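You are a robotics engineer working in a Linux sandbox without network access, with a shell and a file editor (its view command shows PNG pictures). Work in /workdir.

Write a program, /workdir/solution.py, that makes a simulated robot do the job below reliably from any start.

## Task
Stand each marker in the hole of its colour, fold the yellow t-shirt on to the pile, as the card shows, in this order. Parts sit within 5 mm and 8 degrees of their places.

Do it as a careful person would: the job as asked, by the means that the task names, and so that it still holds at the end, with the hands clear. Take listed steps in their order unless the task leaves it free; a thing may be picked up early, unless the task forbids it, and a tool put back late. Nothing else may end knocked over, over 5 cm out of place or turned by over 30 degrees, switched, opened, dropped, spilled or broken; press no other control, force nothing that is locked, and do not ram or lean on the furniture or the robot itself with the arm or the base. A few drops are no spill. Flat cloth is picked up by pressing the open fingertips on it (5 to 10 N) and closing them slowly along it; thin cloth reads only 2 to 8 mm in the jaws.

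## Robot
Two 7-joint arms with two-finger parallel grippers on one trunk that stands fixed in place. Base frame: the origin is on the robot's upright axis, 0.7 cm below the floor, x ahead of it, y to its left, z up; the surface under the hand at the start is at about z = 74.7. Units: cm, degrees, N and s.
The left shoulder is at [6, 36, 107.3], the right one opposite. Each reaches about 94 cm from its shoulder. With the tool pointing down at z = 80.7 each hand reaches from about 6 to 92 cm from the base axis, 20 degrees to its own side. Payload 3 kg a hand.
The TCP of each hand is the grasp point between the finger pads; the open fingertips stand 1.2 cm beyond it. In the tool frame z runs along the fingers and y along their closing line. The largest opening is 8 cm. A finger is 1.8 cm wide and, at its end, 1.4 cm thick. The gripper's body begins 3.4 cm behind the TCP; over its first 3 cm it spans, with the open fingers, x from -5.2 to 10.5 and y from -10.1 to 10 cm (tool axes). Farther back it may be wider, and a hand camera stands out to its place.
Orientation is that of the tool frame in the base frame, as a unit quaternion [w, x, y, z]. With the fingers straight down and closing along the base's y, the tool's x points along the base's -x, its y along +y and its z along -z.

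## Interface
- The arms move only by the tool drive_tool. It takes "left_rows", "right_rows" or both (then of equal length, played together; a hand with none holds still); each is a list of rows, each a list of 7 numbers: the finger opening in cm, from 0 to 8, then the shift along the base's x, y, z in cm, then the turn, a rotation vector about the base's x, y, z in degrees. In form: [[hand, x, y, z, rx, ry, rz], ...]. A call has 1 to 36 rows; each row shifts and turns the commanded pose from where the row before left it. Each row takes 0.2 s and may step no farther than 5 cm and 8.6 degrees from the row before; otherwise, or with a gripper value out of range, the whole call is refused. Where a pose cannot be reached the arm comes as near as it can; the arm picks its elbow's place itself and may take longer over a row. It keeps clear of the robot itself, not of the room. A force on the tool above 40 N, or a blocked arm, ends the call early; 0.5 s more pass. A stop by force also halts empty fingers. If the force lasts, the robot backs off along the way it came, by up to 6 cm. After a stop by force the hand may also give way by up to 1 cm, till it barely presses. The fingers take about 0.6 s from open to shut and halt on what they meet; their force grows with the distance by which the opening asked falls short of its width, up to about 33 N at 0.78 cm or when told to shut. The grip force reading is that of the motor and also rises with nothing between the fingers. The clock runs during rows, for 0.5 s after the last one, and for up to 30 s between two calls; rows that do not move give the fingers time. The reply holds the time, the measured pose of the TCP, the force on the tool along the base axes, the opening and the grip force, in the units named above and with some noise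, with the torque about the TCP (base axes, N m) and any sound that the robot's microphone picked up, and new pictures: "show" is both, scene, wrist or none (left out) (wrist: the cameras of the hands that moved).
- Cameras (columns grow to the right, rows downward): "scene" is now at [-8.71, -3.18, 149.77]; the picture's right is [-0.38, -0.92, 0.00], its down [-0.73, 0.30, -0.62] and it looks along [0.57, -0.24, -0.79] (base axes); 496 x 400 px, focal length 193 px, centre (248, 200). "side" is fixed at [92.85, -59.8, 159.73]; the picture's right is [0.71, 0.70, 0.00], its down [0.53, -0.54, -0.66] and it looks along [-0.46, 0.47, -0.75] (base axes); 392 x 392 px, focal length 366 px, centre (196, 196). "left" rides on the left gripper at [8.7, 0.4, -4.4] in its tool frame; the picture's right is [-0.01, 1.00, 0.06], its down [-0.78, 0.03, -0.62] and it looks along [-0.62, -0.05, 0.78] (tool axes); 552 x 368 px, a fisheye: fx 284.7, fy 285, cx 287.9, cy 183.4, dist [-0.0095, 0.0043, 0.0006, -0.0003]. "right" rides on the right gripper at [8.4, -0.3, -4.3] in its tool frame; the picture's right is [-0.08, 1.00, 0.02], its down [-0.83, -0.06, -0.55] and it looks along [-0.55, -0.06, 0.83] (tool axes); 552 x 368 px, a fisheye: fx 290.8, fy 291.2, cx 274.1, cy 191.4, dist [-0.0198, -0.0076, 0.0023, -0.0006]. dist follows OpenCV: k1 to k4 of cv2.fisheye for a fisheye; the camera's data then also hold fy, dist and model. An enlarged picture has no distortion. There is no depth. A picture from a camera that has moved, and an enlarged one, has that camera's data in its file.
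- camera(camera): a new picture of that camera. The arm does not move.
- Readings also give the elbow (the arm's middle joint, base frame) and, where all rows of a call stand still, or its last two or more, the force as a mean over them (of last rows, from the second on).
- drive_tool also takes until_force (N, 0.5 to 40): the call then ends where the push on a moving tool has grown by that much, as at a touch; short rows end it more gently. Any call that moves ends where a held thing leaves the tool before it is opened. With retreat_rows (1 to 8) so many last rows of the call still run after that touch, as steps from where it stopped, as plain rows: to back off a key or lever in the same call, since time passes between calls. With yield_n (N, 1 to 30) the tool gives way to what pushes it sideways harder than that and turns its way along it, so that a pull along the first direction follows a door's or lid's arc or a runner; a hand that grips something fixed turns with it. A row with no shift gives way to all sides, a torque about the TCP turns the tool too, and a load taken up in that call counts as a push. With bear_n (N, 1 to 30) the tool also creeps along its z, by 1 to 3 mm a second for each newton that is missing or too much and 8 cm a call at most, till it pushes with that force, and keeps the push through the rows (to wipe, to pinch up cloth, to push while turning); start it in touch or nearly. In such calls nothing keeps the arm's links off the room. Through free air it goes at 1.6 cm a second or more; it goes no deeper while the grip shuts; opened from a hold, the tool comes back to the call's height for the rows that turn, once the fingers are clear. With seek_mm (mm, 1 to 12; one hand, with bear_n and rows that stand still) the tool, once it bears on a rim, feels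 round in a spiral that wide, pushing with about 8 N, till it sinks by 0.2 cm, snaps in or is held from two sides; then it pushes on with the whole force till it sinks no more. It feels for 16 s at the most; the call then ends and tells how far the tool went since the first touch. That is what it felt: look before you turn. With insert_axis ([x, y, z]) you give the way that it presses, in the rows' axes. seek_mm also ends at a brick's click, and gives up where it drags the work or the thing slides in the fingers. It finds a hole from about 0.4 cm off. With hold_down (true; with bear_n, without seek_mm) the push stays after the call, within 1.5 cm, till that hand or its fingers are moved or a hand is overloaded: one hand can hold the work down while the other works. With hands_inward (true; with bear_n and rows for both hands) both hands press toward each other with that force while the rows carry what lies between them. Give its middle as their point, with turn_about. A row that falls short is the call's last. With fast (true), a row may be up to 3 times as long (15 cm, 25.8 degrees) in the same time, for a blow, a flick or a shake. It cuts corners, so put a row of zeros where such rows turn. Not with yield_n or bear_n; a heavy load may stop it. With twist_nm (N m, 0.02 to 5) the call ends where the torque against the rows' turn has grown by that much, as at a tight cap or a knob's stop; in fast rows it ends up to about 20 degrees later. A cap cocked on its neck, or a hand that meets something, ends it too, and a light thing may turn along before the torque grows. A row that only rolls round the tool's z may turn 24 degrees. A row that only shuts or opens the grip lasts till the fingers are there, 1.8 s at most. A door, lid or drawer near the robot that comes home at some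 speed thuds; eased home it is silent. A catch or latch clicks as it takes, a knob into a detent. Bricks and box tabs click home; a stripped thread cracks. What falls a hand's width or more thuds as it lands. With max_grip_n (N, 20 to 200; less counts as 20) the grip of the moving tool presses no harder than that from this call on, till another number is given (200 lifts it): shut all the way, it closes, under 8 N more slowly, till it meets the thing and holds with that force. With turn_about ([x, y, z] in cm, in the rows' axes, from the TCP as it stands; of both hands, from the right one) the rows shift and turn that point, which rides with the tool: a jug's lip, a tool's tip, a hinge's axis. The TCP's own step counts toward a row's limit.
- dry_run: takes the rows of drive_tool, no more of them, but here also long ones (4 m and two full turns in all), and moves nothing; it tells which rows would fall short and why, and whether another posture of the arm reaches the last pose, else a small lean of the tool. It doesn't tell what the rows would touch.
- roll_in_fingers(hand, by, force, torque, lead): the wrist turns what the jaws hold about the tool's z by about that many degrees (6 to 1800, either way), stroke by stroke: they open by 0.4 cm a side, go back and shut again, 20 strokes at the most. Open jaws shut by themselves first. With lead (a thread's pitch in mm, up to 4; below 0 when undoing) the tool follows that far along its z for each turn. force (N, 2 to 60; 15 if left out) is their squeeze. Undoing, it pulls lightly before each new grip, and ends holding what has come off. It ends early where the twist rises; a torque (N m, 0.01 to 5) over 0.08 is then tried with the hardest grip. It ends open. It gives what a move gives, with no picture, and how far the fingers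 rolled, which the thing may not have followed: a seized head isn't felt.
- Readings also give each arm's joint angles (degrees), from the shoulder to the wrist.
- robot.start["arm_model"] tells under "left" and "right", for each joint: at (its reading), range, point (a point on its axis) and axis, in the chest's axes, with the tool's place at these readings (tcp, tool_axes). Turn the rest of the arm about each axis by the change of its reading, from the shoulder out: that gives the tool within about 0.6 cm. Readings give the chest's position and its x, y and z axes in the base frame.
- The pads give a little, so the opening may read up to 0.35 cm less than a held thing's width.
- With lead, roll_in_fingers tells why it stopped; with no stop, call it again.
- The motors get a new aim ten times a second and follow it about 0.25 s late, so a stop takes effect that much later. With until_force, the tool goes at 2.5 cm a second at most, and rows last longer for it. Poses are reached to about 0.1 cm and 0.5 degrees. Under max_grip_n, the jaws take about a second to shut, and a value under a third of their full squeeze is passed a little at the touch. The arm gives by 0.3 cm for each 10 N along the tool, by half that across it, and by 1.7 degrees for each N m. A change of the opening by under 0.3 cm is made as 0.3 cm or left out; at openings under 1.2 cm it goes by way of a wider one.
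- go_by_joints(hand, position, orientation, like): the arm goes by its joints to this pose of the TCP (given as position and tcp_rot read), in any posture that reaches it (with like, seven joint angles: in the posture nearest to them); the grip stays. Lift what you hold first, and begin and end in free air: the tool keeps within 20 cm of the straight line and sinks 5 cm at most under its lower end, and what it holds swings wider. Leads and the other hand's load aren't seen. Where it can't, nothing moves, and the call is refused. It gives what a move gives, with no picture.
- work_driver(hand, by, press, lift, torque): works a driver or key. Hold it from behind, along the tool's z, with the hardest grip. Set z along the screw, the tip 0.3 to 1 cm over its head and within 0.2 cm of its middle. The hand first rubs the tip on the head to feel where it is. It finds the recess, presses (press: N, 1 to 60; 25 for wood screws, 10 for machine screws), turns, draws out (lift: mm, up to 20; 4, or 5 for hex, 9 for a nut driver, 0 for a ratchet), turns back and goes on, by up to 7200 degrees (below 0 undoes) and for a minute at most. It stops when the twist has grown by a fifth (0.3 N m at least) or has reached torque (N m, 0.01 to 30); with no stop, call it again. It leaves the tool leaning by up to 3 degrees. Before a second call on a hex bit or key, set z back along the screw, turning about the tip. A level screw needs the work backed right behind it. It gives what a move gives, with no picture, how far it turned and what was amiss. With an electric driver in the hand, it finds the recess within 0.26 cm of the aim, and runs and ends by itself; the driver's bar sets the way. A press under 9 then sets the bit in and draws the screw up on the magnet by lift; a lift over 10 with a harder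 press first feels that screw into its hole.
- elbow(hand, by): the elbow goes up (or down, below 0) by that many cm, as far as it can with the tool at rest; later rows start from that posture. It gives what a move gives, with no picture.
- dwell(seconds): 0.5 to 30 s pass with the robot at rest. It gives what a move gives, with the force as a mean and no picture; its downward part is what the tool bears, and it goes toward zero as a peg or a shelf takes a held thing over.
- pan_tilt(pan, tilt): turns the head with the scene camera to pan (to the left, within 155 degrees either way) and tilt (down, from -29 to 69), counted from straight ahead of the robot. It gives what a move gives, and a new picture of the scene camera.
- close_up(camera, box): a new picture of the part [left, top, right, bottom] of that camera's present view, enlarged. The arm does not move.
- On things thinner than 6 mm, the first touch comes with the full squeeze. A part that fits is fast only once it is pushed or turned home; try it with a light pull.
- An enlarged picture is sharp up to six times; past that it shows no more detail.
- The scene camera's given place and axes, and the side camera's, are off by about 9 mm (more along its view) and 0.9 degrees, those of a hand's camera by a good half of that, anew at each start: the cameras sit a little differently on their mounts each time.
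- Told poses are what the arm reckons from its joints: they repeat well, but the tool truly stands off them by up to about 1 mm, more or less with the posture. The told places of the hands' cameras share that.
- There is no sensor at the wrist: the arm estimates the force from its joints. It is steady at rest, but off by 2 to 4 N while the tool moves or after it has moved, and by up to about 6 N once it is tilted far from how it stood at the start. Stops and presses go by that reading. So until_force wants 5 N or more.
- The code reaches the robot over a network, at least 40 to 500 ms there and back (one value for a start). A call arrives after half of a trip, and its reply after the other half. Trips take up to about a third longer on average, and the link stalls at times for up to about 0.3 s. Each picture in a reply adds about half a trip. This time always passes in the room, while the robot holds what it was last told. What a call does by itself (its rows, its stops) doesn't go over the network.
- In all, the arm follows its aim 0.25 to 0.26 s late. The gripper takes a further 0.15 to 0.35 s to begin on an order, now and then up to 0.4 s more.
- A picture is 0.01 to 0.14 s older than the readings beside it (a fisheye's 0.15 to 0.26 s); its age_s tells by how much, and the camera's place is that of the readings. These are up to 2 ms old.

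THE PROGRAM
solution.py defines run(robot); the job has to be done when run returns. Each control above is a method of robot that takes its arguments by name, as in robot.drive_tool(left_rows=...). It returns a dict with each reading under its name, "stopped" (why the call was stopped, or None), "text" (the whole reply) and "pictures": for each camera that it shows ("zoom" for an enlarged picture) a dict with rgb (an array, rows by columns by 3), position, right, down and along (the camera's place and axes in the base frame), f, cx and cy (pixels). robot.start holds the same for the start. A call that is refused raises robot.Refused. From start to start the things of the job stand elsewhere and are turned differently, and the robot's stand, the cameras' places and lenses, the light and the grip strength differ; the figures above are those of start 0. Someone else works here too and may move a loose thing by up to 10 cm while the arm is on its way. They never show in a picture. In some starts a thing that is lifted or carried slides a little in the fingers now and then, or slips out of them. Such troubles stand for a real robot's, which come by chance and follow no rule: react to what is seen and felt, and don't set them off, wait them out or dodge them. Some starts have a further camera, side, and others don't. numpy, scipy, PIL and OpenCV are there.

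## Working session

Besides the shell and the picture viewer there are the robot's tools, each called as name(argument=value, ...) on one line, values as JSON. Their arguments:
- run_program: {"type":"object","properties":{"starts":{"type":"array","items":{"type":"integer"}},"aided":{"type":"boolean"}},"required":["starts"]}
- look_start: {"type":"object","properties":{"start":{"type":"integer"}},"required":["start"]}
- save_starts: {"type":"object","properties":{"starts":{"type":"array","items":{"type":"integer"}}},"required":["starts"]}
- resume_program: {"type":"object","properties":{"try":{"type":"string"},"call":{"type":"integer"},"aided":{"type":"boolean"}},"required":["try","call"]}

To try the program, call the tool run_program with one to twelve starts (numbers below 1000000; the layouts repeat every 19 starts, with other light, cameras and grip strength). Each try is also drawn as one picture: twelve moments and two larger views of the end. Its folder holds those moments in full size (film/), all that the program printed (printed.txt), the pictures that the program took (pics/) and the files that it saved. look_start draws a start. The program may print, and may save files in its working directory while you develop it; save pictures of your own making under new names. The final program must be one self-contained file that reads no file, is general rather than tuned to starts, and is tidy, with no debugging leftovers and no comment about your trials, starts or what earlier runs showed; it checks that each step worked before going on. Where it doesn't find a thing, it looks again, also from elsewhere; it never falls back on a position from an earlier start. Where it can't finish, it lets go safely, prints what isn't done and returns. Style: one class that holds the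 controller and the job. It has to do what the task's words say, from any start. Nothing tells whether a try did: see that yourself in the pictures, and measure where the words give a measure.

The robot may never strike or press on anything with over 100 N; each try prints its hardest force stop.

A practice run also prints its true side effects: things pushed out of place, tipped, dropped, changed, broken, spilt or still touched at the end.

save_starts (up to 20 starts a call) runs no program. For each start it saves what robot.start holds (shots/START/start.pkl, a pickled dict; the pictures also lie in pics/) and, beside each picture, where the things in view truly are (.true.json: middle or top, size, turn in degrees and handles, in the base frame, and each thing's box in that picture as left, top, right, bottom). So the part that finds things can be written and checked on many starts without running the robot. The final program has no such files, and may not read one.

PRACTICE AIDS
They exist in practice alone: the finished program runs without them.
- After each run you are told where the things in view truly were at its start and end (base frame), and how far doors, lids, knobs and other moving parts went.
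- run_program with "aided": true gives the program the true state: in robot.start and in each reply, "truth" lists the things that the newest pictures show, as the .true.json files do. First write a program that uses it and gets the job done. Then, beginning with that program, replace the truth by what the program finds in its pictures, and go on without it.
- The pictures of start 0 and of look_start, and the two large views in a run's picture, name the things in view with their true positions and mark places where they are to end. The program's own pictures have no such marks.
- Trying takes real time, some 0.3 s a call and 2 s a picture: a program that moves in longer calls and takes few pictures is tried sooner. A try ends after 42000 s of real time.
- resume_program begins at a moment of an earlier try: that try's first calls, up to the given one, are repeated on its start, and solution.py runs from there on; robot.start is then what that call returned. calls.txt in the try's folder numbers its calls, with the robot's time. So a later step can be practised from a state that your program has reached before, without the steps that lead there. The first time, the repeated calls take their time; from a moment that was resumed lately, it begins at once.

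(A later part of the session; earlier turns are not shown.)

View /workdir/tmp/a.png

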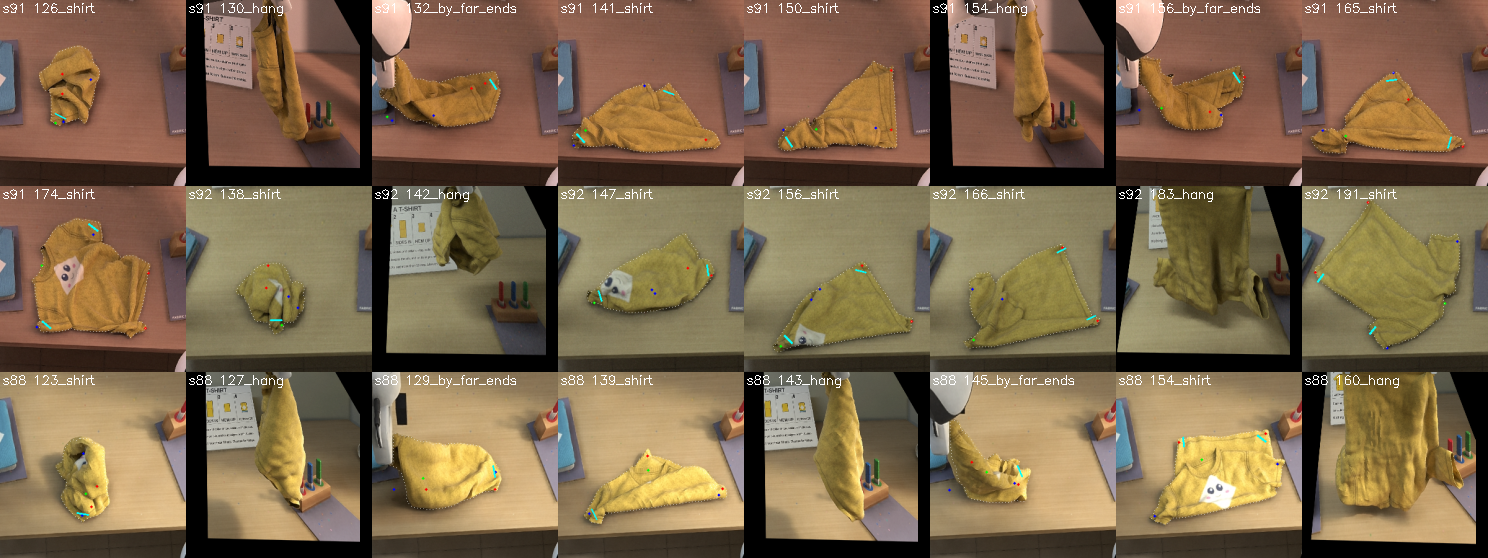

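```bash
cd /workdir; wc -l src/*.py; cat src/p0.py src/p1.py
```

```text
   144 src/dbg.py
   269 src/p0.py
   242 src/p1.py
   284 src/p2.py
   273 src/p3.py
   468 src/p4.py
   287 src/p5.py
  1967 total
"""Stands three markers in their stand, then folds a t-shirt on to a pile.

Lengths are in cm and angles in degrees, in the robot's base frame. A hand's
pose is the vector (x, y, z, yaw, tilt, roll, finger opening); with all three
angles zero the fingers point down and close along y.
"""
from contextlib import suppress
from functools import partial
from types import SimpleNamespace

import cv2
import numpy as np
from scipy import ndimage, optimize
from scipy.spatial.transform import Rotation

HANDS = ("left", "right")
SIDE = {"left": 1, "right": -1}
COLOURS = ("red", "green", "blue")
UP = np.array([0.0, 0.0, 1.0])
TIP = 1.2                                # from the TCP to the fingertips
HAND_CAMERA = np.array([8.5, 0.0, -4.3])  # in the tool frame
PILE_HEIGHT = 4.6                        # with its board
MARKER_TILT = 30                         # lean of the hand that takes a marker


# ---------------------------------------------------------------- geometry

def unit(v):
    v = np.asarray(v, float)
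    return v / (np.linalg.norm(v, axis=-1, keepdims=True) + 1e-12)


def norm(v):
    return np.linalg.norm(v, axis=-1)


def heading(angle):
    return np.array([np.cos(np.radians(angle)), np.sin(np.radians(angle))])


def bearing(v):
    return float(np.degrees(np.arctan2(v[1], v[0])))


def axes(angle):
    """Rows: the direction of that angle and the direction to its left."""
    return np.array([heading(angle), heading(angle + 90)])


def near(angle, wanted, period=360):
    """The equivalent of an angle that lies nearest to the wanted one."""
    return wanted + (angle - wanted + period / 2) % period - period / 2


def excess(value, limit):
    return np.maximum(value - limit, 0)


def at(xy, z):
    xy = np.asarray(xy, float)[..., :2]
    return np.concatenate([xy, np.full(xy.shape[:-1] + (1,), z)], -1)


def pose(point, yaw=0.0, tilt=0.0, roll=0.0, grip=0.0):
    return np.array([*point, yaw, tilt, roll, grip], float)


def tool_axes(angles):
    turn = Rotation.from_euler("ZYX", angles, degrees=True)
    return turn.as_matrix() * [-1, 1, -1]


def box_points(along, across, step=1.0):
    a = np.linspace(*along, int(np.ptp(along) / step) + 2)
    b = np.linspace(*across, int(np.ptp(across) / step) + 2)
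    return np.stack(np.meshgrid(a, b), -1).reshape(-1, 2)


# ----------------------------------------------------------------- cameras

def camera_axes(cam):
    return np.array([cam["right"], cam["down"], cam["along"]], float)


def fisheye_factor(cam, angle):
    return 1 + sum(k * angle ** (2 * i + 2) for i, k in enumerate(cam["dist"]))


def project(cam, points):
    local = (np.asarray(points, float) - cam["position"]) @ camera_axes(cam).T
    x, y, z = np.moveaxis(local, -1, 0)
    if cam.get("model") == "fisheye":
        radius = np.hypot(x, y) + 1e-9
        angle = np.arctan2(radius, z)
        scale = angle * fisheye_factor(cam, angle) / radius
    else:
        scale = 1 / np.maximum(z, 1e-3)
    return np.stack([cam["cx"] - 0.5 + cam["f"] * x * scale,
                     cam["cy"] - 0.5 + cam.get("fy", cam["f"]) * y * scale], -1)


def rays(cam, pixels):
    pixels = np.asarray(pixels, float)
    x = (pixels[..., 0] + 0.5 - cam["cx"]) / cam["f"]
    y = (pixels[..., 1] + 0.5 - cam["cy"]) / cam.get("fy", cam["f"])
    z = np.ones_like(x)
    if cam.get("model") == "fisheye":
        angle = radius = np.hypot(x, y) + 1e-9
        for _ in range(6):
            angle = radius / fisheye_factor(cam, angle)
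        x, y, z = x * np.sin(angle) / radius, y * np.sin(angle) / radius, np.cos(angle)
    return unit(np.stack([x, y, z], -1) @ camera_axes(cam))


def to_height(cam, points, z):
    """Slides points along their lines of sight to the height z."""
    sight = np.asarray(points, float) - cam["position"]
    return cam["position"] + sight * ((z - cam["position"][2]) / sight[..., 2])[..., None]


def remounted(cam, error):
    """A camera corrected by a turn (rad) and a shift in its own axes."""
    old = camera_axes(cam)
    new = Rotation.from_rotvec(error[:3]).as_matrix().T @ old
    return dict(cam, position=np.asarray(cam["position"], float) + error[3:] @ old,
                right=new[0], down=new[1], along=new[2])


def triangulate(cams, pixels, seen):
    """Points nearest to their rays, and the angles by which the rays miss."""
    origin = np.array([c["position"] for c in cams])[:, None]
    sight = np.array([rays(c, p) for c, p in zip(cams, pixels)])
    across = (np.eye(3) - sight[..., None] * sight[..., None, :]) * seen[..., None, None]
    points = np.linalg.solve(across.sum(0), (across @ origin[..., None]).sum(0))[..., 0]
    miss = (across @ unit(points - origin)[..., None])[..., 0]
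    return points, miss


# ---------------------------------------------------------------- pictures

def plane(centre, up, left, half, res):
    """A grid of points on a plane, laid out like a picture."""
    a = np.arange(half[0], -half[0], -res)[:, None, None]
    b = np.arange(half[1], -half[1], -res)[None, :, None]
    return np.asarray(centre, float) + a * np.asarray(up) + b * np.asarray(left)


def level_plane(centre, z, half, res, angle=0.0):
    return plane(at(centre, z), *at(axes(angle), 0), half, res)


def grid_points(grid, pixels):
    steps = np.array([grid[0, 1] - grid[0, 0], grid[1, 0] - grid[0, 0]])
    return grid[0, 0] + np.asarray(pixels, float) @ steps


def grid_pixels(grid, points):
    steps = np.array([grid[0, 1] - grid[0, 0], grid[1, 0] - grid[0, 0]])[:, :2]
    return (np.asarray(points)[..., :2] - grid[0, 0, :2]) @ np.linalg.inv(steps)


def grid_values(grid, image, points):
    columns, rows = np.moveaxis(grid_pixels(grid, points), -1, 0)
    return ndimage.map_coordinates(np.asarray(image, float), [rows, columns], order=1, mode="nearest")


def sample(cam, grid):
    """The picture as it would look painted on the points of a grid."""
    pixels = project(cam, grid).astype(np.float32)
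    return cv2.remap(np.ascontiguousarray(cam["rgb"], np.uint8), pixels, None, cv2.INTER_LINEAR)


def log_colours(image, blur=1.0):
    smooth = cv2.GaussianBlur(image.astype(np.float32), (0, 0), blur)
    return np.moveaxis(np.log(smooth + 4), -1, 0)


def yellowness(image):
    r, g, b = log_colours(image)
    return (r + g) / 2 - b, r - g


def colour_mask(image, colour):
    """Where a marker's colour is at least half as strong as at its strongest."""
    r, g, b = log_colours(image, 0.7)
    score, plain, least = {
        "red": (np.minimum(r - g, r - b) - 0.3 * np.maximum(g - b, 0), 0.15, 0.38),
        "green": (np.minimum(g - r, g - b), -0.08, 0.07),
        "blue": (np.minimum(b - r, 1.5 * (b - g)), 0.05, 0.2)}[colour]
    strongest = cv2.erode(score, np.ones((5, 5), np.uint8)).max()
    return (score > max(least, plain + 0.45 * (strongest - plain))) & (image.max(-1) > 18)


def pile_mask(r, g, b, share):
    """Where a picture is at least half as blue as it is at that percentile."""
    blue = np.minimum(b - r, 2 * (g - r))
    return blue > max(0.08, np.percentile(blue, share) / 2)


def blobs(mask, least=1):
    """The connected parts of a mask, the largest first."""
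    labels, _ = ndimage.label(mask)
    sizes = np.bincount(labels.ravel())[1:]
    return [labels == i + 1 for i in np.argsort(-sizes)[:12] if sizes[i] >= least]


def morph(mask, operation, radius):
    disc = cv2.getStructuringElement(cv2.MORPH_ELLIPSE, (2 * radius + 1,) * 2)
    return cv2.morphologyEx(mask.astype(np.uint8), operation, disc) > 0


def hull_of(mask):
    hull = cv2.convexHull(np.argwhere(mask)[:, ::-1].astype(np.int32))
    return cv2.fillConvexPoly(np.zeros(mask.shape, np.uint8), hull, 1) > 0


def signed_distance(mask, res):
    """The distance to a mask's edge, positive inside it."""
    inside = cv2.distanceTransform(mask.astype(np.uint8), cv2.DIST_L2, 5)
    outside = cv2.distanceTransform((~mask).astype(np.uint8), cv2.DIST_L2, 5)
    return np.clip(np.where(mask, inside - 0.5, 0.5 - outside) * res, -200, 200)


def track_features(cams, grid, patch=11, reach=34):
    """Pixels at which several pictures show the same spots near a plane."""
    views = []
    for cam in cams:
        grey = log_colours(sample(cam, grid), 1.2).mean(0)
        views.append(grey - cv2.GaussianBlur(grey, (0, 0), 10))
    edge = patch + reach
    inner = np.zeros(views[0].shape, np.uint8)
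    inner[edge:-edge, edge:-edge] = 1
    spots = cv2.goodFeaturesToTrack(views[0], 90, 0.004, 11, mask=inner, blockSize=7)
    spots = np.zeros((0, 2), int) if spots is None else spots[:, 0].astype(int)
    found = np.tile(spots.astype(float), (len(cams), 1, 1))
    seen = np.zeros(found.shape[:2])
    seen[0] = 1
    for n, (x, y) in enumerate(spots):
        template = views[0][y - patch:y + patch + 1, x - patch:x + patch + 1]
        for k in range(1, len(cams)):
            window = views[k][y - edge:y + edge + 1, x - edge:x + edge + 1]
            score = cv2.matchTemplate(window, template, cv2.TM_CCOEFF_NORMED)
            _, best, _, (u, v) = cv2.minMaxLoc(score[1:-1, 1:-1])
            lines = np.array([score[v + 1, u:u + 3], score[v:v + 3, u + 1]])
            fine = lines @ [0.5, 0, -0.5] / np.minimum(lines @ [1, -2, 1], -1e-6)
            found[k, n] += np.array([u, v]) + 1 - reach + np.clip(fine, -1, 1)
            seen[k, n] = best > 0.86
    keep = seen.sum(0) >= 3
    pixels = np.array([project(c, grid_points(grid, f)) for c, f in zip(cams, found)])
    return pixels[:, keep], seen[:, keep]


def bar_of(grid, mask):
    """A marker among the blobs of its colour: its foot and its cap end.

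    The white band splits it into a long part (the cap) and a short one.
    """
    cell = norm(grid[0, 1] - grid[0, 0]) ** 2
    parts = [grid[b] for b in blobs(morph(mask, cv2.MORPH_CLOSE, 2), 1.0 / cell)]
    for i, cap in enumerate(parts):
        for foot in parts[i + 1:]:
            both = np.concatenate([cap, foot])
            middle = both.mean(0)
            _, spread, directions = np.linalg.svd(both - middle, full_matrices=False)
            axis = directions[0] * np.sign(directions[0] @ (cap.mean(0) - middle))
            low, high = np.percentile((both - middle) @ axis, [0.3, 99.7])
            if 8 < high - low < 15.5 and spread[1] / np.sqrt(len(both)) < 0.75:
                return np.array([middle + low * axis, middle + high * axis])
    return None


# ------------------------------------------------------------------- reach

def shoulder(hand):
    return np.array([6.0, 36.0 * SIDE[hand], 107.3])


def stretch_of(hand, points, fingers=-UP):
    """How far the wrist is from the shoulder when the fingers point that way."""
    arm = np.asarray(points) - 21.0 * fingers - shoulder(hand)
    along = arm @ fingers
    return np.hypot(along, np.sqrt(np.maximum(norm(arm) ** 2 - along ** 2, 0)) - 8.8)


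def turned(goal, turn):
    """The pose, turned about its TCP by a rotation vector."""
    yaw, tilt, roll = (Rotation.from_rotvec(turn, degrees=True)
                       * Rotation.from_euler("ZYX", goal[3:6], degrees=True)).as_euler("ZYX", degrees=True)
    return pose(goal[:3], near(yaw, goal[3]), tilt, roll, goal[6])


def reaching(hand, goal):
    """The goal, leaning out or in no more than the arm needs to reach it."""
    turns = np.outer(np.arange(-44, 58, 2), unit(np.cross(goal[:3] - shoulder(hand), UP)))
    ways = Rotation.from_rotvec(turns, degrees=True).apply(tool_axes(goal[3:6])[:, 2])
    stretch = np.array([stretch_of(hand, goal[:3], fingers) for fingers in ways])
    return turned(goal, turns[(norm(turns) + 40 * (excess(stretch, 69) + excess(28, stretch))).argmin()])


def easy_yaw(hand, points):
    """The yaw at which the wrist is in the middle of its range."""
    x, y = np.moveaxis(points[..., :2] - shoulder(hand)[:2], -1, 0)
    return np.degrees(np.arctan2(y, x)) - 45 * SIDE[hand]


def crowding(hand, own, other, margin):
    """By how much the other hand stands too close beside this hand's forearm."""
    out = unit(own - shoulder(hand)[:2])
    behind = ((own - other) * out).sum(-1)
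    beside = SIDE[hand] * ((own - other) * out[..., ::-1] * [-1, 1]).sum(-1)
    return (behind > 0) * excess(8 + margin + 0.25 * behind, beside)


def lean_apart(width):
    """The tilt that keeps two hands clear of each other when their fingers are that far apart."""
    return -1.4 * excess(23, width)


def abreast(middle, facing, width):
    """Where two hands are that stand side by side."""
    return {h: middle[:2] + SIDE[h] * width / 2 * heading(facing + 90) for h in HANDS}


# Points on the underside of a hand, in the tool frame: fingers, body, cable and camera.
HAND_SHAPE = np.vstack([
    at(box_points((-0.9, 0.9), (-1.5, 1.5), 4), TIP), at(box_points((-3.3, 3.3), (-10.1, 10.1), 3), -3.4),
    at(box_points((-5.2, -5), (-7, 7), 3), -4), at(box_points((5, 10.5), (-2.5, 2.5), 3), -3.4)])


# ------------------------------------------------------- the shirt's shape

# Half of the flat shirt, as (toward the collar, to the left) from its middle.
HEM, ARMPIT, CUFF_LOW, CUFF_TOP, SHOULDER, NECK = HALF_SHIRT = np.array([
    [-21.2, 15.2], [3.7, 15.4], [3.9, 19.7], [9.2, 23.4], [17.2, 13.2], [21.0, 5.0]])
SHIRT = np.vstack([HALF_SHIRT, HALF_SHIRT[::-1] * [1, -1]])
TWINS = np.array([[1, 1], [1, -1]])                       # a corner and its mirror image
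COLLAR_EDGE = [0, 2.5, 4.9, 9], [0.2, -0.1, -1.1, 1.4]   # out from the neck, and toward the hem


def placed(lay, points):
    """Where points of the flat shirt lie.

    A lay is (x, y, angle, scale, way, limit): what is farther than limit from
    the shirt's middle in the direction way is folded back.
    """
    way = heading(lay[4])
    points = points - 2 * np.maximum(points @ way - lay[5], 0)[..., None] * way
    return lay[:2] + lay[3] * points @ axes(lay[2])


def flaps(lay):
    """The outlines of the parts on either side of a lay's fold."""
    beyond = SHIRT @ heading(lay[4]) - lay[5]
    parts = [], []
    for i in range(len(SHIRT)):
        if (beyond[i - 1] > 0) != (beyond[i] > 0):
            cut = SHIRT[i] + (SHIRT[i - 1] - SHIRT[i]) * beyond[i] / (beyond[i] - beyond[i - 1])
            for part in parts:
                part.append(cut)
        parts[int(beyond[i] > 0)].append(SHIRT[i])
    return [placed(lay, np.array(part)) for part in parts if part]


def painted(outlines, centre, res):
    image = np.zeros((int(72 / res),) * 2, np.uint8)
    for outline in outlines:
        corners = np.round((outline - centre + 36) / res * 16).astype(np.int32)
        cv2.fillPoly(image, [corners], 1, shift=4)
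    return image


def centroid(image, res):
    return np.argwhere(image).mean(0)[::-1] * res - 36


def outline_of(grid, mask):
    contours, _ = cv2.findContours(mask.astype(np.uint8), cv2.RETR_EXTERNAL, cv2.CHAIN_APPROX_NONE)
    return grid_points(grid, max(contours, key=cv2.contourArea)[:, 0])[:, :2]


def fit_lay(outline, folded):
    """The lay that best fills an outline, and the share by which they agree."""
    centre = centroid(painted([outline], outline.mean(0), 0.5), 0.5) + outline.mean(0)
    folds = [(way, limit) for way in range(0, 360, 6) for limit in np.arange(0, 19, 1.5)]
    lays = [np.array([0, 0, 0, 1, *fold], float) for fold in (folds if folded else [(0, 99)])]
    for lay in lays:
        lay[:2] = -centroid(painted(flaps(lay), 0, 1.0), 1.0)
    angles = np.arange(-180, 180, 5)
    shapes = np.array([painted(flaps(lay), 0, 1.0).ravel() for lay in lays], np.float32)
    views = np.array([painted([(outline - centre) @ axes(a).T], 0, 1.0).ravel() for a in angles], np.float32)
    common = shapes @ views.T
    share = common / (shapes.sum(1)[:, None] + views.sum(1) - common)
    seen = painted([outline], centre, 0.25)

    def misfit(lay):
        shape = painted(flaps(lay), centre, 0.25)
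        return cv2.countNonZero(shape ^ seen) / cv2.countNonZero(shape | seen) + 3 * (lay[3] - 1) ** 2

    fits = []
    for _ in range(4 if folded else 2):
        i, k = np.unravel_index(share.argmax(), share.shape)
        share[:, np.abs(near(angles - angles[k], 0)) < 20] = 0
        lay = np.array([*(centre + lays[i][:2] @ axes(angles[k])), angles[k], *lays[i][3:]])
        for size in (1.0, 0.5):
            simplex = lay + size * np.vstack([np.zeros(6), np.diag([1, 1, 3, 0.03, 4, 1])])
            lay = optimize.minimize(misfit, lay, method="Nelder-Mead",
                                    options={"initial_simplex": simplex, "maxfev": 160}).x
        fits.append((lay, 1 - misfit(lay)))
    return max(fits, key=lambda fit: fit[1])


def corner_of(outline, lay, corner, side):
    """Where a corner of the shirt really is, given where the lay expects it."""
    i = int(norm(SHIRT - corner * [1, side]).argmin())
    outward = unit(unit(SHIRT[i] - SHIRT[i - 1]) + unit(SHIRT[i] - SHIRT[(i + 1) % len(SHIRT)]))
    expected, beyond = placed(lay, np.array([SHIRT[i], SHIRT[i] + 0.1 * outward]))
    score = outline @ unit(beyond - expected) - 2 * np.maximum(norm(outline - expected) - 4.5, 0)
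    return outline[score > score.max() - 0.25].mean(0)


def seated(grid, mask, point, closing, opening, margin=0.1):
    """The spot nearest to point at which both fingertips stand on the cloth."""
    depth = signed_distance(mask, norm(grid[0, 1] - grid[0, 0]))
    spots = point + box_points((-8, 8), (-8, 8), 0.2)
    tips = box_points((-1, 1), (-1, 1), 2) * [opening / 2 + 0.7, 0.9] @ axes(closing)
    lack = margin - grid_values(grid, depth, spots[:, None] + tips).min(1)
    return spots[(norm(spots - point) + 20 * lack.clip(0)).argmin()]


def edge_point(outline, point, outward, inset):
    """The spot that far inside the outline's edge, on the line from point in the direction outward."""
    along, across = ((outline - point) @ axes(outward).T).T
    off = np.abs(across) + excess(np.abs(along), 9)
    return point + (along[off < off.min() + 0.6].max() - inset) * heading(outward)


def corners_in_sight(outline, lay, corner):
    """A corner and its twin, if both lie on the outline and well apart."""
    found = [corner_of(outline, lay, corner, side) for side in (1, -1)]
    expected = placed(lay, corner * TWINS)
    close = all(norm(outline - e).min() < 3 and norm(f - e) < 6.5 for f, e in zip(found, expected))
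    return found if close and norm(found[0] - found[1]) > 1.55 * corner[1] else None


def box_around(outline, facing, part=(0.16, 0.84)):
    """The rectangle, turned by about facing, whose sides follow that part of an outline's length."""
    def sides(angle):
        along, across = (outline @ axes(angle).T).T
        share = (along - along.min()) / np.ptp(along)
        inner = (part[0] < share) & (share < part[1])
        return along, across[inner & (across > across.mean())], across[inner & (across < across.mean())]

    angle = min(facing + np.arange(-25, 25, 0.5), key=lambda a: sum(side.var() for side in sides(a)[1:]))
    along, left, right = sides(angle)
    middle = np.array([along.min() + along.max(), np.median(left) + np.median(right)]) / 2
    return SimpleNamespace(middle=middle @ axes(angle), angle=angle, length=np.ptp(along),
                           width=np.median(left) - np.median(right))


def followed(body, outline, side):
    """The box of the body, moved to where its edge on that side now lies."""
    along, across = ((outline - body.middle) @ axes(body.angle).T).T
    edge = (along > 2) & (along < 17) & (side * across > 6)
    slope, offset = np.polyfit(along[edge] - 9.5, across[edge], 1)
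    slope = np.clip(slope, -0.1, 0.1) / 2
    shift = offset - 9.5 * slope - side * body.width / 2
    return SimpleNamespace(middle=body.middle + shift * heading(body.angle + 90), angle=body.angle + np.degrees(slope),
                           length=body.length, width=body.width)


def collar_offset(outline, body):
    """How far the collar lies to the left of the body's middle line."""
    along, across = ((outline - body.middle) @ axes(body.angle).T).T

    def misfit(middle):
        part = (along < 8 - body.length / 2) & (np.abs(across - middle) < 9)
        rest = along[part] - np.interp(np.abs(across[part] - middle), *COLLAR_EDGE)
        return np.std(rest - np.polyval(np.polyfit(across[part], rest, 1), across[part]))

    return min(np.arange(-5, 5.05, 0.1), key=misfit)


def turned_in(seen, body):
    """By how much the spread shirt falls short of its full shape, the sleeves aside."""
    half = np.array([[1.2, 4.5], [5.5, 11.5], [14, 14], [24, 13.7], [32, 13.7], [38.5, 12.5], [39.5, 0]])
    points = body.middle + (np.vstack([half, half * [1, -1]]) - [body.length / 2, 0]) @ axes(body.angle)
    return -grid_values(seen.grid, signed_distance(seen.mask, 0.2), points).min()


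def end_corners(outline, facing):
    """The corners of an outline's far end, by the hand on whose side they lie."""
    scores = {h: outline @ ([1, SIDE[h]] @ axes(facing)) for h in HANDS}
    return {h: outline[score > score.max() - 0.3].mean(0) for h, score in scores.items()}


def likely_cuffs(outline, lay):
    """Where the cuffs lie if the shirt was laid down by a cuff and the opposite corner of the hem."""
    ends = end_corners(outline, 180)
    away, cuffs = bearing(ends["right"] - ends["left"]) - 90, placed(lay, CUFF_TOP * TWINS)
    cuff, other = sorted(end_corners(outline, away + 180).values(), key=lambda end: norm(cuffs - end).min())
    return [cuff, outline[(outline @ (heading(away) + 0.5 * unit(other - cuff))).argmax()]]


def edges_beyond(outline, box):
    """How far an outline reaches beyond each side of a box, the far end first: at most, where, and in the main."""
    edges = []
    for outward, half, span in zip(box.angle + np.arange(0, 360, 90), 2 * [box.length, box.width], 2 * [box.width, box.length]):
        out, beside = ((outline - box.middle) @ axes(outward).T - [half / 2, 0]).T
        edges.append(SimpleNamespace(outward=outward, half=half / 2, span=span, most=out.max(), where=beside[out.argmax()],
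                                     main=np.median(out[(out > out.mean()) & (np.abs(beside - beside.mean()) < 0.35 * span)])))
    return edges
```

```bash
cd /workdir; cat src/p2.py
```

```text
class Job:
    """The controller and the job."""

    def __init__(self, robot):
        self.robot = robot
        self.now = dict(robot.start)
        self.aim = {h: pose(np.zeros(3), grip=self.gap(h)) for h in HANDS}
        for hand in HANDS:
            self.aim[hand] = self.measured(hand)
        self.table = 74.2
        self.tones = self.dropped_at = self.pile_home = None
        self.misses = 0
        self.chance = np.random.default_rng(0)

    # -------------------------------------------------------------- moving

    def gap(self, hand):
        return float(np.clip(self.now[hand + "_finger_gap"], 0, 8))

    def measured(self, hand):
        w, x, y, z = self.now[hand + "_tcp_rot"]
        turn = Rotation.from_quat([x, y, z, w]).as_matrix() * [-1, 1, -1]
        yaw, tilt, roll = Rotation.from_matrix(turn).as_euler("ZYX", degrees=True)
        aim = self.aim[hand]
        return pose(self.now[hand + "_position"], near(yaw, aim[3]), tilt, roll, aim[6])

    def changed(self, hand, shift=(0, 0, 0), **parts):
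        """The hand's present aim, shifted and with some of its parts replaced."""
        new = self.aim[hand].copy()
        new[:3] += shift
        for name, value in parts.items():
            new[("x", "y", "z", "yaw", "tilt", "roll", "grip").index(name)] = value
        return new

    def move(self, ways, step=4.8, rest=0, skips=4, **options):
        """Drives one hand or both through lists of poses, in step with each other.

        step is the longest shift in a row: one number, or one for each pose.
        Rows that are out of reach on the way are skipped, a few times at most.
        Returns whether the hands came to the last poses.
        """
        ways = {h: np.atleast_2d(w) for h, w in ways.items()}
        track = {h: [self.aim[h]] for h in ways}
        legs = len(next(iter(ways.values())))
        for i, longest in enumerate(np.broadcast_to(step, legs)):
            change = {h: ways[h][i] - track[h][-1] for h in ways}
            count = max(max(norm(c[:3]) / longest, abs(c[6]) / longest / 1.5,
                            np.hypot(abs(c[3]) + abs(c[5]), c[4]) / 8) for c in change.values())
            for hand in ways:
                rows = max(1, int(np.ceil(count - 1e-6)))
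                track[hand] += list(np.linspace(track[hand][-1], ways[hand][i], rows + 1)[1:])
        track = {h: np.array(t + t[-1:] * rest) for h, t in track.items()}
        rows = {}
        for hand in ways:
            part = track[hand][:37]
            turns = Rotation.from_euler("ZYX", part[:, 3:6], degrees=True)
            rows[hand + "_rows"] = np.column_stack([
                np.clip(part[1:, 6], 0, 8), np.diff(part[:, :3], axis=0),
                (turns[1:] * turns[:-1].inv()).as_rotvec(degrees=True)]).tolist()
        self.now.update(self.robot.drive_tool(**rows, **options))
        self.aim.update({h: t[:37][-1].copy() for h, t in track.items()})
        stopped, pressing = bool(self.now["stopped"]), "bear_n" in options
        arrived = all(self.is_at(h, self.aim[h]) for h in ways)
        if stopped or pressing or not arrived:
            self.aim.update({h: self.measured(h) for h in ways})
        onward = 37
        if not (arrived or pressing):
            onward = 3 + int(sum(norm((t[:37] - self.measured(h))[:, :6]) for h, t in track.items()).argmin())
            skips -= 1
            if skips >= 0 and "the other arm" in self.now["text"]:
                self.raise_elbows()
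        if not stopped and skips >= 0 and len(next(iter(track.values()))) > onward:
            return self.move({h: t[onward:] for h, t in track.items()}, np.max(step), 0, skips, **options)
        return not stopped and (arrived or pressing)

    def raise_elbows(self):
        for hand in HANDS:
            if abs(self.now[hand + "_joint angles"][2]) > 15:
                with suppress(self.robot.Refused):
                    self.now.update(self.robot.elbow(hand=hand, by=15))

    def is_at(self, hand, goal):
        off = self.measured(hand) - goal
        return norm(off[:3]) < 1.0 and np.abs(off[3:6]).max() < 5

    def trim(self, goals, within=0.12):
        """Removes what is left between the measured poses and the goals."""
        for _ in range(3):
            off = {h: g - self.measured(h) for h, g in goals.items()}
            if all(norm(o[:3]) < within and np.abs(o[3:6]).max() < 1.2 for o in off.values()):
                break
            if any(norm(o[:3]) > 4 for o in off.values()):
                return False
            for hand in goals:
                self.aim[hand] = self.measured(hand)
            if not self.move(goals, step=2, rest=1):
                return False
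        return all(norm((g - self.measured(h))[:3]) < 3 * within for h, g in goals.items())

    def travel(self, goals, clear=17.0, **options):
        """Goes to the goals by way of a height at which nothing stands."""
        ways = {}
        for hand, goal in goals.items():
            up, over = self.aim[hand].copy(), np.array(goal)
            up[2], over[2] = (max(z, self.table + clear) for z in (up[2], over[2]))
            ways[hand] = [up, over, goal + pose(min(3.2, over[2] - goal[2]) * UP), goal]
        return self.move(ways, step=(4.8, 4.8, 3.5, 0.8), **options)

    def parked(self, hand):
        return pose([30, 48 * SIDE[hand], 120], grip=8)

    def park(self, *hands):
        """Takes hands out of the head camera's sight."""
        goals = {h: self.parked(h) for h in hands or HANDS}
        goals = {h: g for h, g in goals.items() if norm(g - self.aim[h]) > 1}
        if goals:
            self.travel(goals, skips=0)
        for hand, goal in goals.items():
            twist = (np.abs(self.now[hand + "_joint angles"])[[0, 2, 4]] * [1, 3, 1]).max()
            if self.aim[hand][2] < self.table + 16:
                self.move({hand: reaching(hand, self.changed(hand, z=self.table + 20))})
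            if (twist > 45 or not self.is_at(hand, goal)) and not self.unwind(hand, goal):
                self.travel({hand: goal})

    def unwind(self, hand, goal):
        """Goes to a pose in free air by the joints, into a posture with the elbow up."""
        x, y, z, w = Rotation.from_matrix(tool_axes(goal[3:6])).as_quat()
        wrist = goal[:3] - 20 * tool_axes(goal[3:6])[:, 2]
        swing = -SIDE[hand] * bearing(wrist[:2] - [6, 36 * SIDE[hand]])
        spin = swing + SIDE[hand] * goal[3]
        bend = goal[4] * np.sin(np.radians(spin))
        easy = [swing, 10, 0, 115, float(bend), 70, float(np.clip(spin - 0.4 * bend, -200, 110))]
        try:
            self.now.update(self.robot.go_by_joints(
                hand=hand, position=goal[:3].tolist(), orientation=[w, x, y, z], like=easy))
        except self.robot.Refused:
            return False
        self.aim[hand][:6] = goal[:6]
        self.aim[hand] = self.measured(hand)
        return self.is_at(hand, goal)

    # ------------------------------------------------------------- looking

    def hand_picture(self, hand):
        return remounted(self.robot.camera(camera=hand)["pictures"][hand], self.mount[hand])

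    def head_picture(self, points):
        """An enlarged picture of the head camera that holds all these points."""
        size = np.array(self.head["rgb"].shape[1::-1], float)
        pixels = project(remounted(self.head, self.mount["scene"]), np.reshape(points, (-1, 3)))
        low, high = pixels.min(0), pixels.max(0)
        half = size / 2 * np.clip(((high - low) / size).max(), 1 / 7, 1)
        middle = np.clip((low + high) / 2, half, size - half)
        box = np.round([*(middle - half), *(middle + half)]).astype(int).tolist()
        cam = self.robot.close_up(camera="scene", box=box)["pictures"]["zoom"]
        return remounted(cam, self.mount["scene"])

    def head_picture_of(self, centre, half):
        return self.head_picture(centre + half * at(np.vstack([np.eye(2), -np.eye(2)]), 0))

    def viewpoint(self, target, distance, yaw, tilt):
        """The pose from which a hand's camera sees the target clear of the fingers."""
        sight = np.array([-np.sin(np.radians(27)), 0, np.cos(np.radians(27))])
        point = target - tool_axes([yaw, tilt, 0]) @ (HAND_CAMERA + distance * sight)
        return pose(point, yaw, tilt, grip=8)

    def find_boards(self):
        """Rough places of the pile and of the markers' board."""
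        for pan, tilt in ((0, 48), (-20, 52), (20, 52), (0, 38)):
            self.head = self.robot.pan_tilt(pan=pan, tilt=tilt)["pictures"]["scene"]
            grid = level_plane((55, 0), self.table + 2, (30, 85), 0.4)
            r, g, b = log_colours(sample(self.head, grid), 0.5)
            blue = blobs(pile_mask(r, g, b, 98.5), 500)
            if not blue:
                continue
            pile = grid[ndimage.binary_fill_holes(blue[0])].mean(0)
            score = (norm(grid - pile) > 40).astype(float)
            for tint, share, size, power in ((np.minimum(g - r, g - b), 99.9, 70, 0.3),
                                             (np.minimum(b - r, 2 * (b - g)), 99.9, 70, 0.3), (b - g, 96, 45, 1.0)):
                tint = tint - ndimage.median_filter(tint[::4, ::4], 31).repeat(4, 0).repeat(4, 1)[:len(r), :r.shape[1]]
                mask = tint > np.percentile(tint[norm(grid - pile) > 25], share)
                score *= ndimage.uniform_filter(mask.astype(float), size).clip(0) ** power
            if score.max() > 0.005:
                score = ndimage.gaussian_filter(score, 5)
                return pile[:2], grid.reshape(-1, 3)[score.argmax(), :2] + [3, 0]
        raise RuntimeError("the pile and the markers' board are not to be seen")

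    def survey(self):
        """Looks at both boards from several sides, to learn how the cameras sit."""
        self.park()
        self.mount = {name: np.zeros(6) for name in HANDS + ("scene",)}
        self.pile_spot, self.board_spot = self.find_boards()
        spots = {"left": at(self.pile_spot, self.table + 4), "right": at(self.board_spot, self.table + 1)}
        from_head = {h: self.head_picture_of(spots[h], 21) for h in HANDS}
        views = {h: [] for h in HANDS}
        for yaw, tilt in ((0, 32), (-65, 10), (0, -8), (80, -5), (130, 25)):
            goals = {h: self.viewpoint(spots[h], 34, -SIDE[h] * yaw, tilt) for h in HANDS}
            self.move(goals, rest=3)
            for hand in HANDS:
                views[hand].append((hand, self.hand_picture(hand)))
        groups = [(views[h] + [("scene", from_head[h])], spots[h]) for h in HANDS]
        self.calibrate(groups)
        self.views = {h: [remounted(c, self.mount[h]) for _, c in views[h]] for h in HANDS}
        self.park()
        self.map_table()
        self.feel_table()
        self.find_holes()

    def calibrate(self, groups):
        """Finds the mounting errors with which all pictures agree."""
        names = list(self.mount)
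        spread = np.tile([0.01, 0.01, 0.01, 0.5, 0.5, 0.5], 3)
        tracks = [list(track_features([c for _, c in views], level_plane(spot, spot[2], (22, 20), 0.1)))
                  for views, spot in groups]
        if min(seen.shape[1] for _, seen in tracks) < 6:
            raise RuntimeError("the cameras do not show the same things")

        def solve(errors):
            mount = dict(zip(names, (errors * spread).reshape(3, 6)))
            return [triangulate([remounted(c, mount[n]) for n, c in views], *track)
                    for (views, _), track in zip(groups, tracks)]

        def misfit(errors, weights):
            return np.concatenate([(miss * w[:, None]).ravel() / 0.003 for (_, miss), w in zip(solve(errors), weights)] + [errors])

        errors = np.zeros(18)
        for limit in (0.03, 0.015, 0.008, 0.005, 0.004, 0.004):
            weights = [np.exp(-(norm(miss).max(0) / limit) ** 2) for _, miss in solve(errors)]
            errors = optimize.least_squares(misfit, errors, args=(weights,), max_nfev=4).x
        self.mount = dict(zip(names, (errors * spread).reshape(3, 6)))
        points = solve(errors)[1][0][weights[1] >= min(0.3, np.median(weights[1]))]
        self.table = float(np.percentile(points[:, 2], 12)) - 0.5

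    def map_table(self):
        """Maps the bare top of the table, and the room that the shirt has on it."""
        middle = (self.pile_spot + self.board_spot) / 2
        grid = level_plane((55, middle[1] - 15), self.table, (42, 68), 0.4)
        cam = self.head_picture(at([[30, middle[1] + 48], [30, middle[1] - 72], [90, middle[1]],
                                    [16, middle[1]]], self.table))
        image = sample(cam, grid)
        g = log_colours(image)[1]
        yellow, red = yellowness(image)
        between = (np.abs(grid[..., 0] - 57) < 18) & (np.abs(grid[..., 1] - middle[1]) < 24)
        yellow, red = yellow - np.median(yellow[between]), red - np.median(red[between])

        best = (-np.inf, None, None)
        starts = at(np.column_stack([np.arange(16, 42, 0.3), np.zeros(87)]), 0)[:, None, :2]
        for angle in np.arange(-14, 14.1, 0.5):
            ahead, along = axes(angle)
            lines = starts + np.arange(-24, 28)[:, None] * along
            drop = grid_values(grid, g, lines + 0.8 * ahead) - grid_values(grid, g, lines - 0.8 * ahead)
            drop = np.percentile(drop, 25, axis=1)
            drop *= np.median(grid_values(grid, g, lines + 2 * ahead), axis=1) > np.median(g[between]) - 0.6
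            if drop.max() > best[0]:
                best = (drop.max(), angle, starts[drop.argmax(), 0])
        _, self.table_angle, self.table_edge = best
        on_top = (grid[..., :2] - self.table_edge) @ heading(self.table_angle) > 0

        bare = (yellow > -0.17) & (yellow < 0.16) & (np.abs(red) < 0.1)
        self.bare = morph(morph(bare, cv2.MORPH_CLOSE, 1), cv2.MORPH_OPEN, 3) & on_top
        from_board, from_pile = (norm(grid[..., :2] - spot) for spot in (self.board_spot, self.pile_spot))
        self.board, self.tall = np.zeros_like(on_top), np.zeros_like(on_top)
        for board in blobs(morph(yellow < -0.17, cv2.MORPH_OPEN, 2) & on_top & (from_board < 18), 500)[:1]:
            self.board = hull_of(board)
        strokes = cv2.morphologyEx(log_colours(image, 0.5)[1], cv2.MORPH_BLACKHAT, np.ones((9, 9), np.uint8)) > 0.15
        strokes &= (grid[..., 0] > 72) & (from_board > 22) & (from_pile > 20) & morph(yellow < 0.1, cv2.MORPH_ERODE, 2)
        for text in blobs(morph(morph(strokes, cv2.MORPH_CLOSE, 7), cv2.MORPH_OPEN, 1), 150):
            self.tall |= morph(hull_of(text), cv2.MORPH_DILATE, 4)
        self.map_grid, self.on_top = grid, on_top

    def feel_table(self):
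        """Finds the table's height with the fingertips."""
        grid = self.map_grid
        cost = norm(grid[..., :2] - (self.board_spot + [0, -22])) + 100 * (signed_distance(self.bare, 0.4) < 11)
        spot = grid.reshape(-1, 3)[cost.argmin()]
        self.travel({"right": pose(at(spot, self.table + TIP + 1.5), grip=3)}, rest=2)
        self.move({"right": self.changed("right", -4.5 * UP)}, step=0.15, until_force=6)
        if not self.now["stopped"]:
            raise RuntimeError("the table is not where the cameras show it")
        self.move({"right": self.aim["right"]}, rest=6, bear_n=6)
        self.table = self.measured("right")[2] - TIP
        self.park("right")
```

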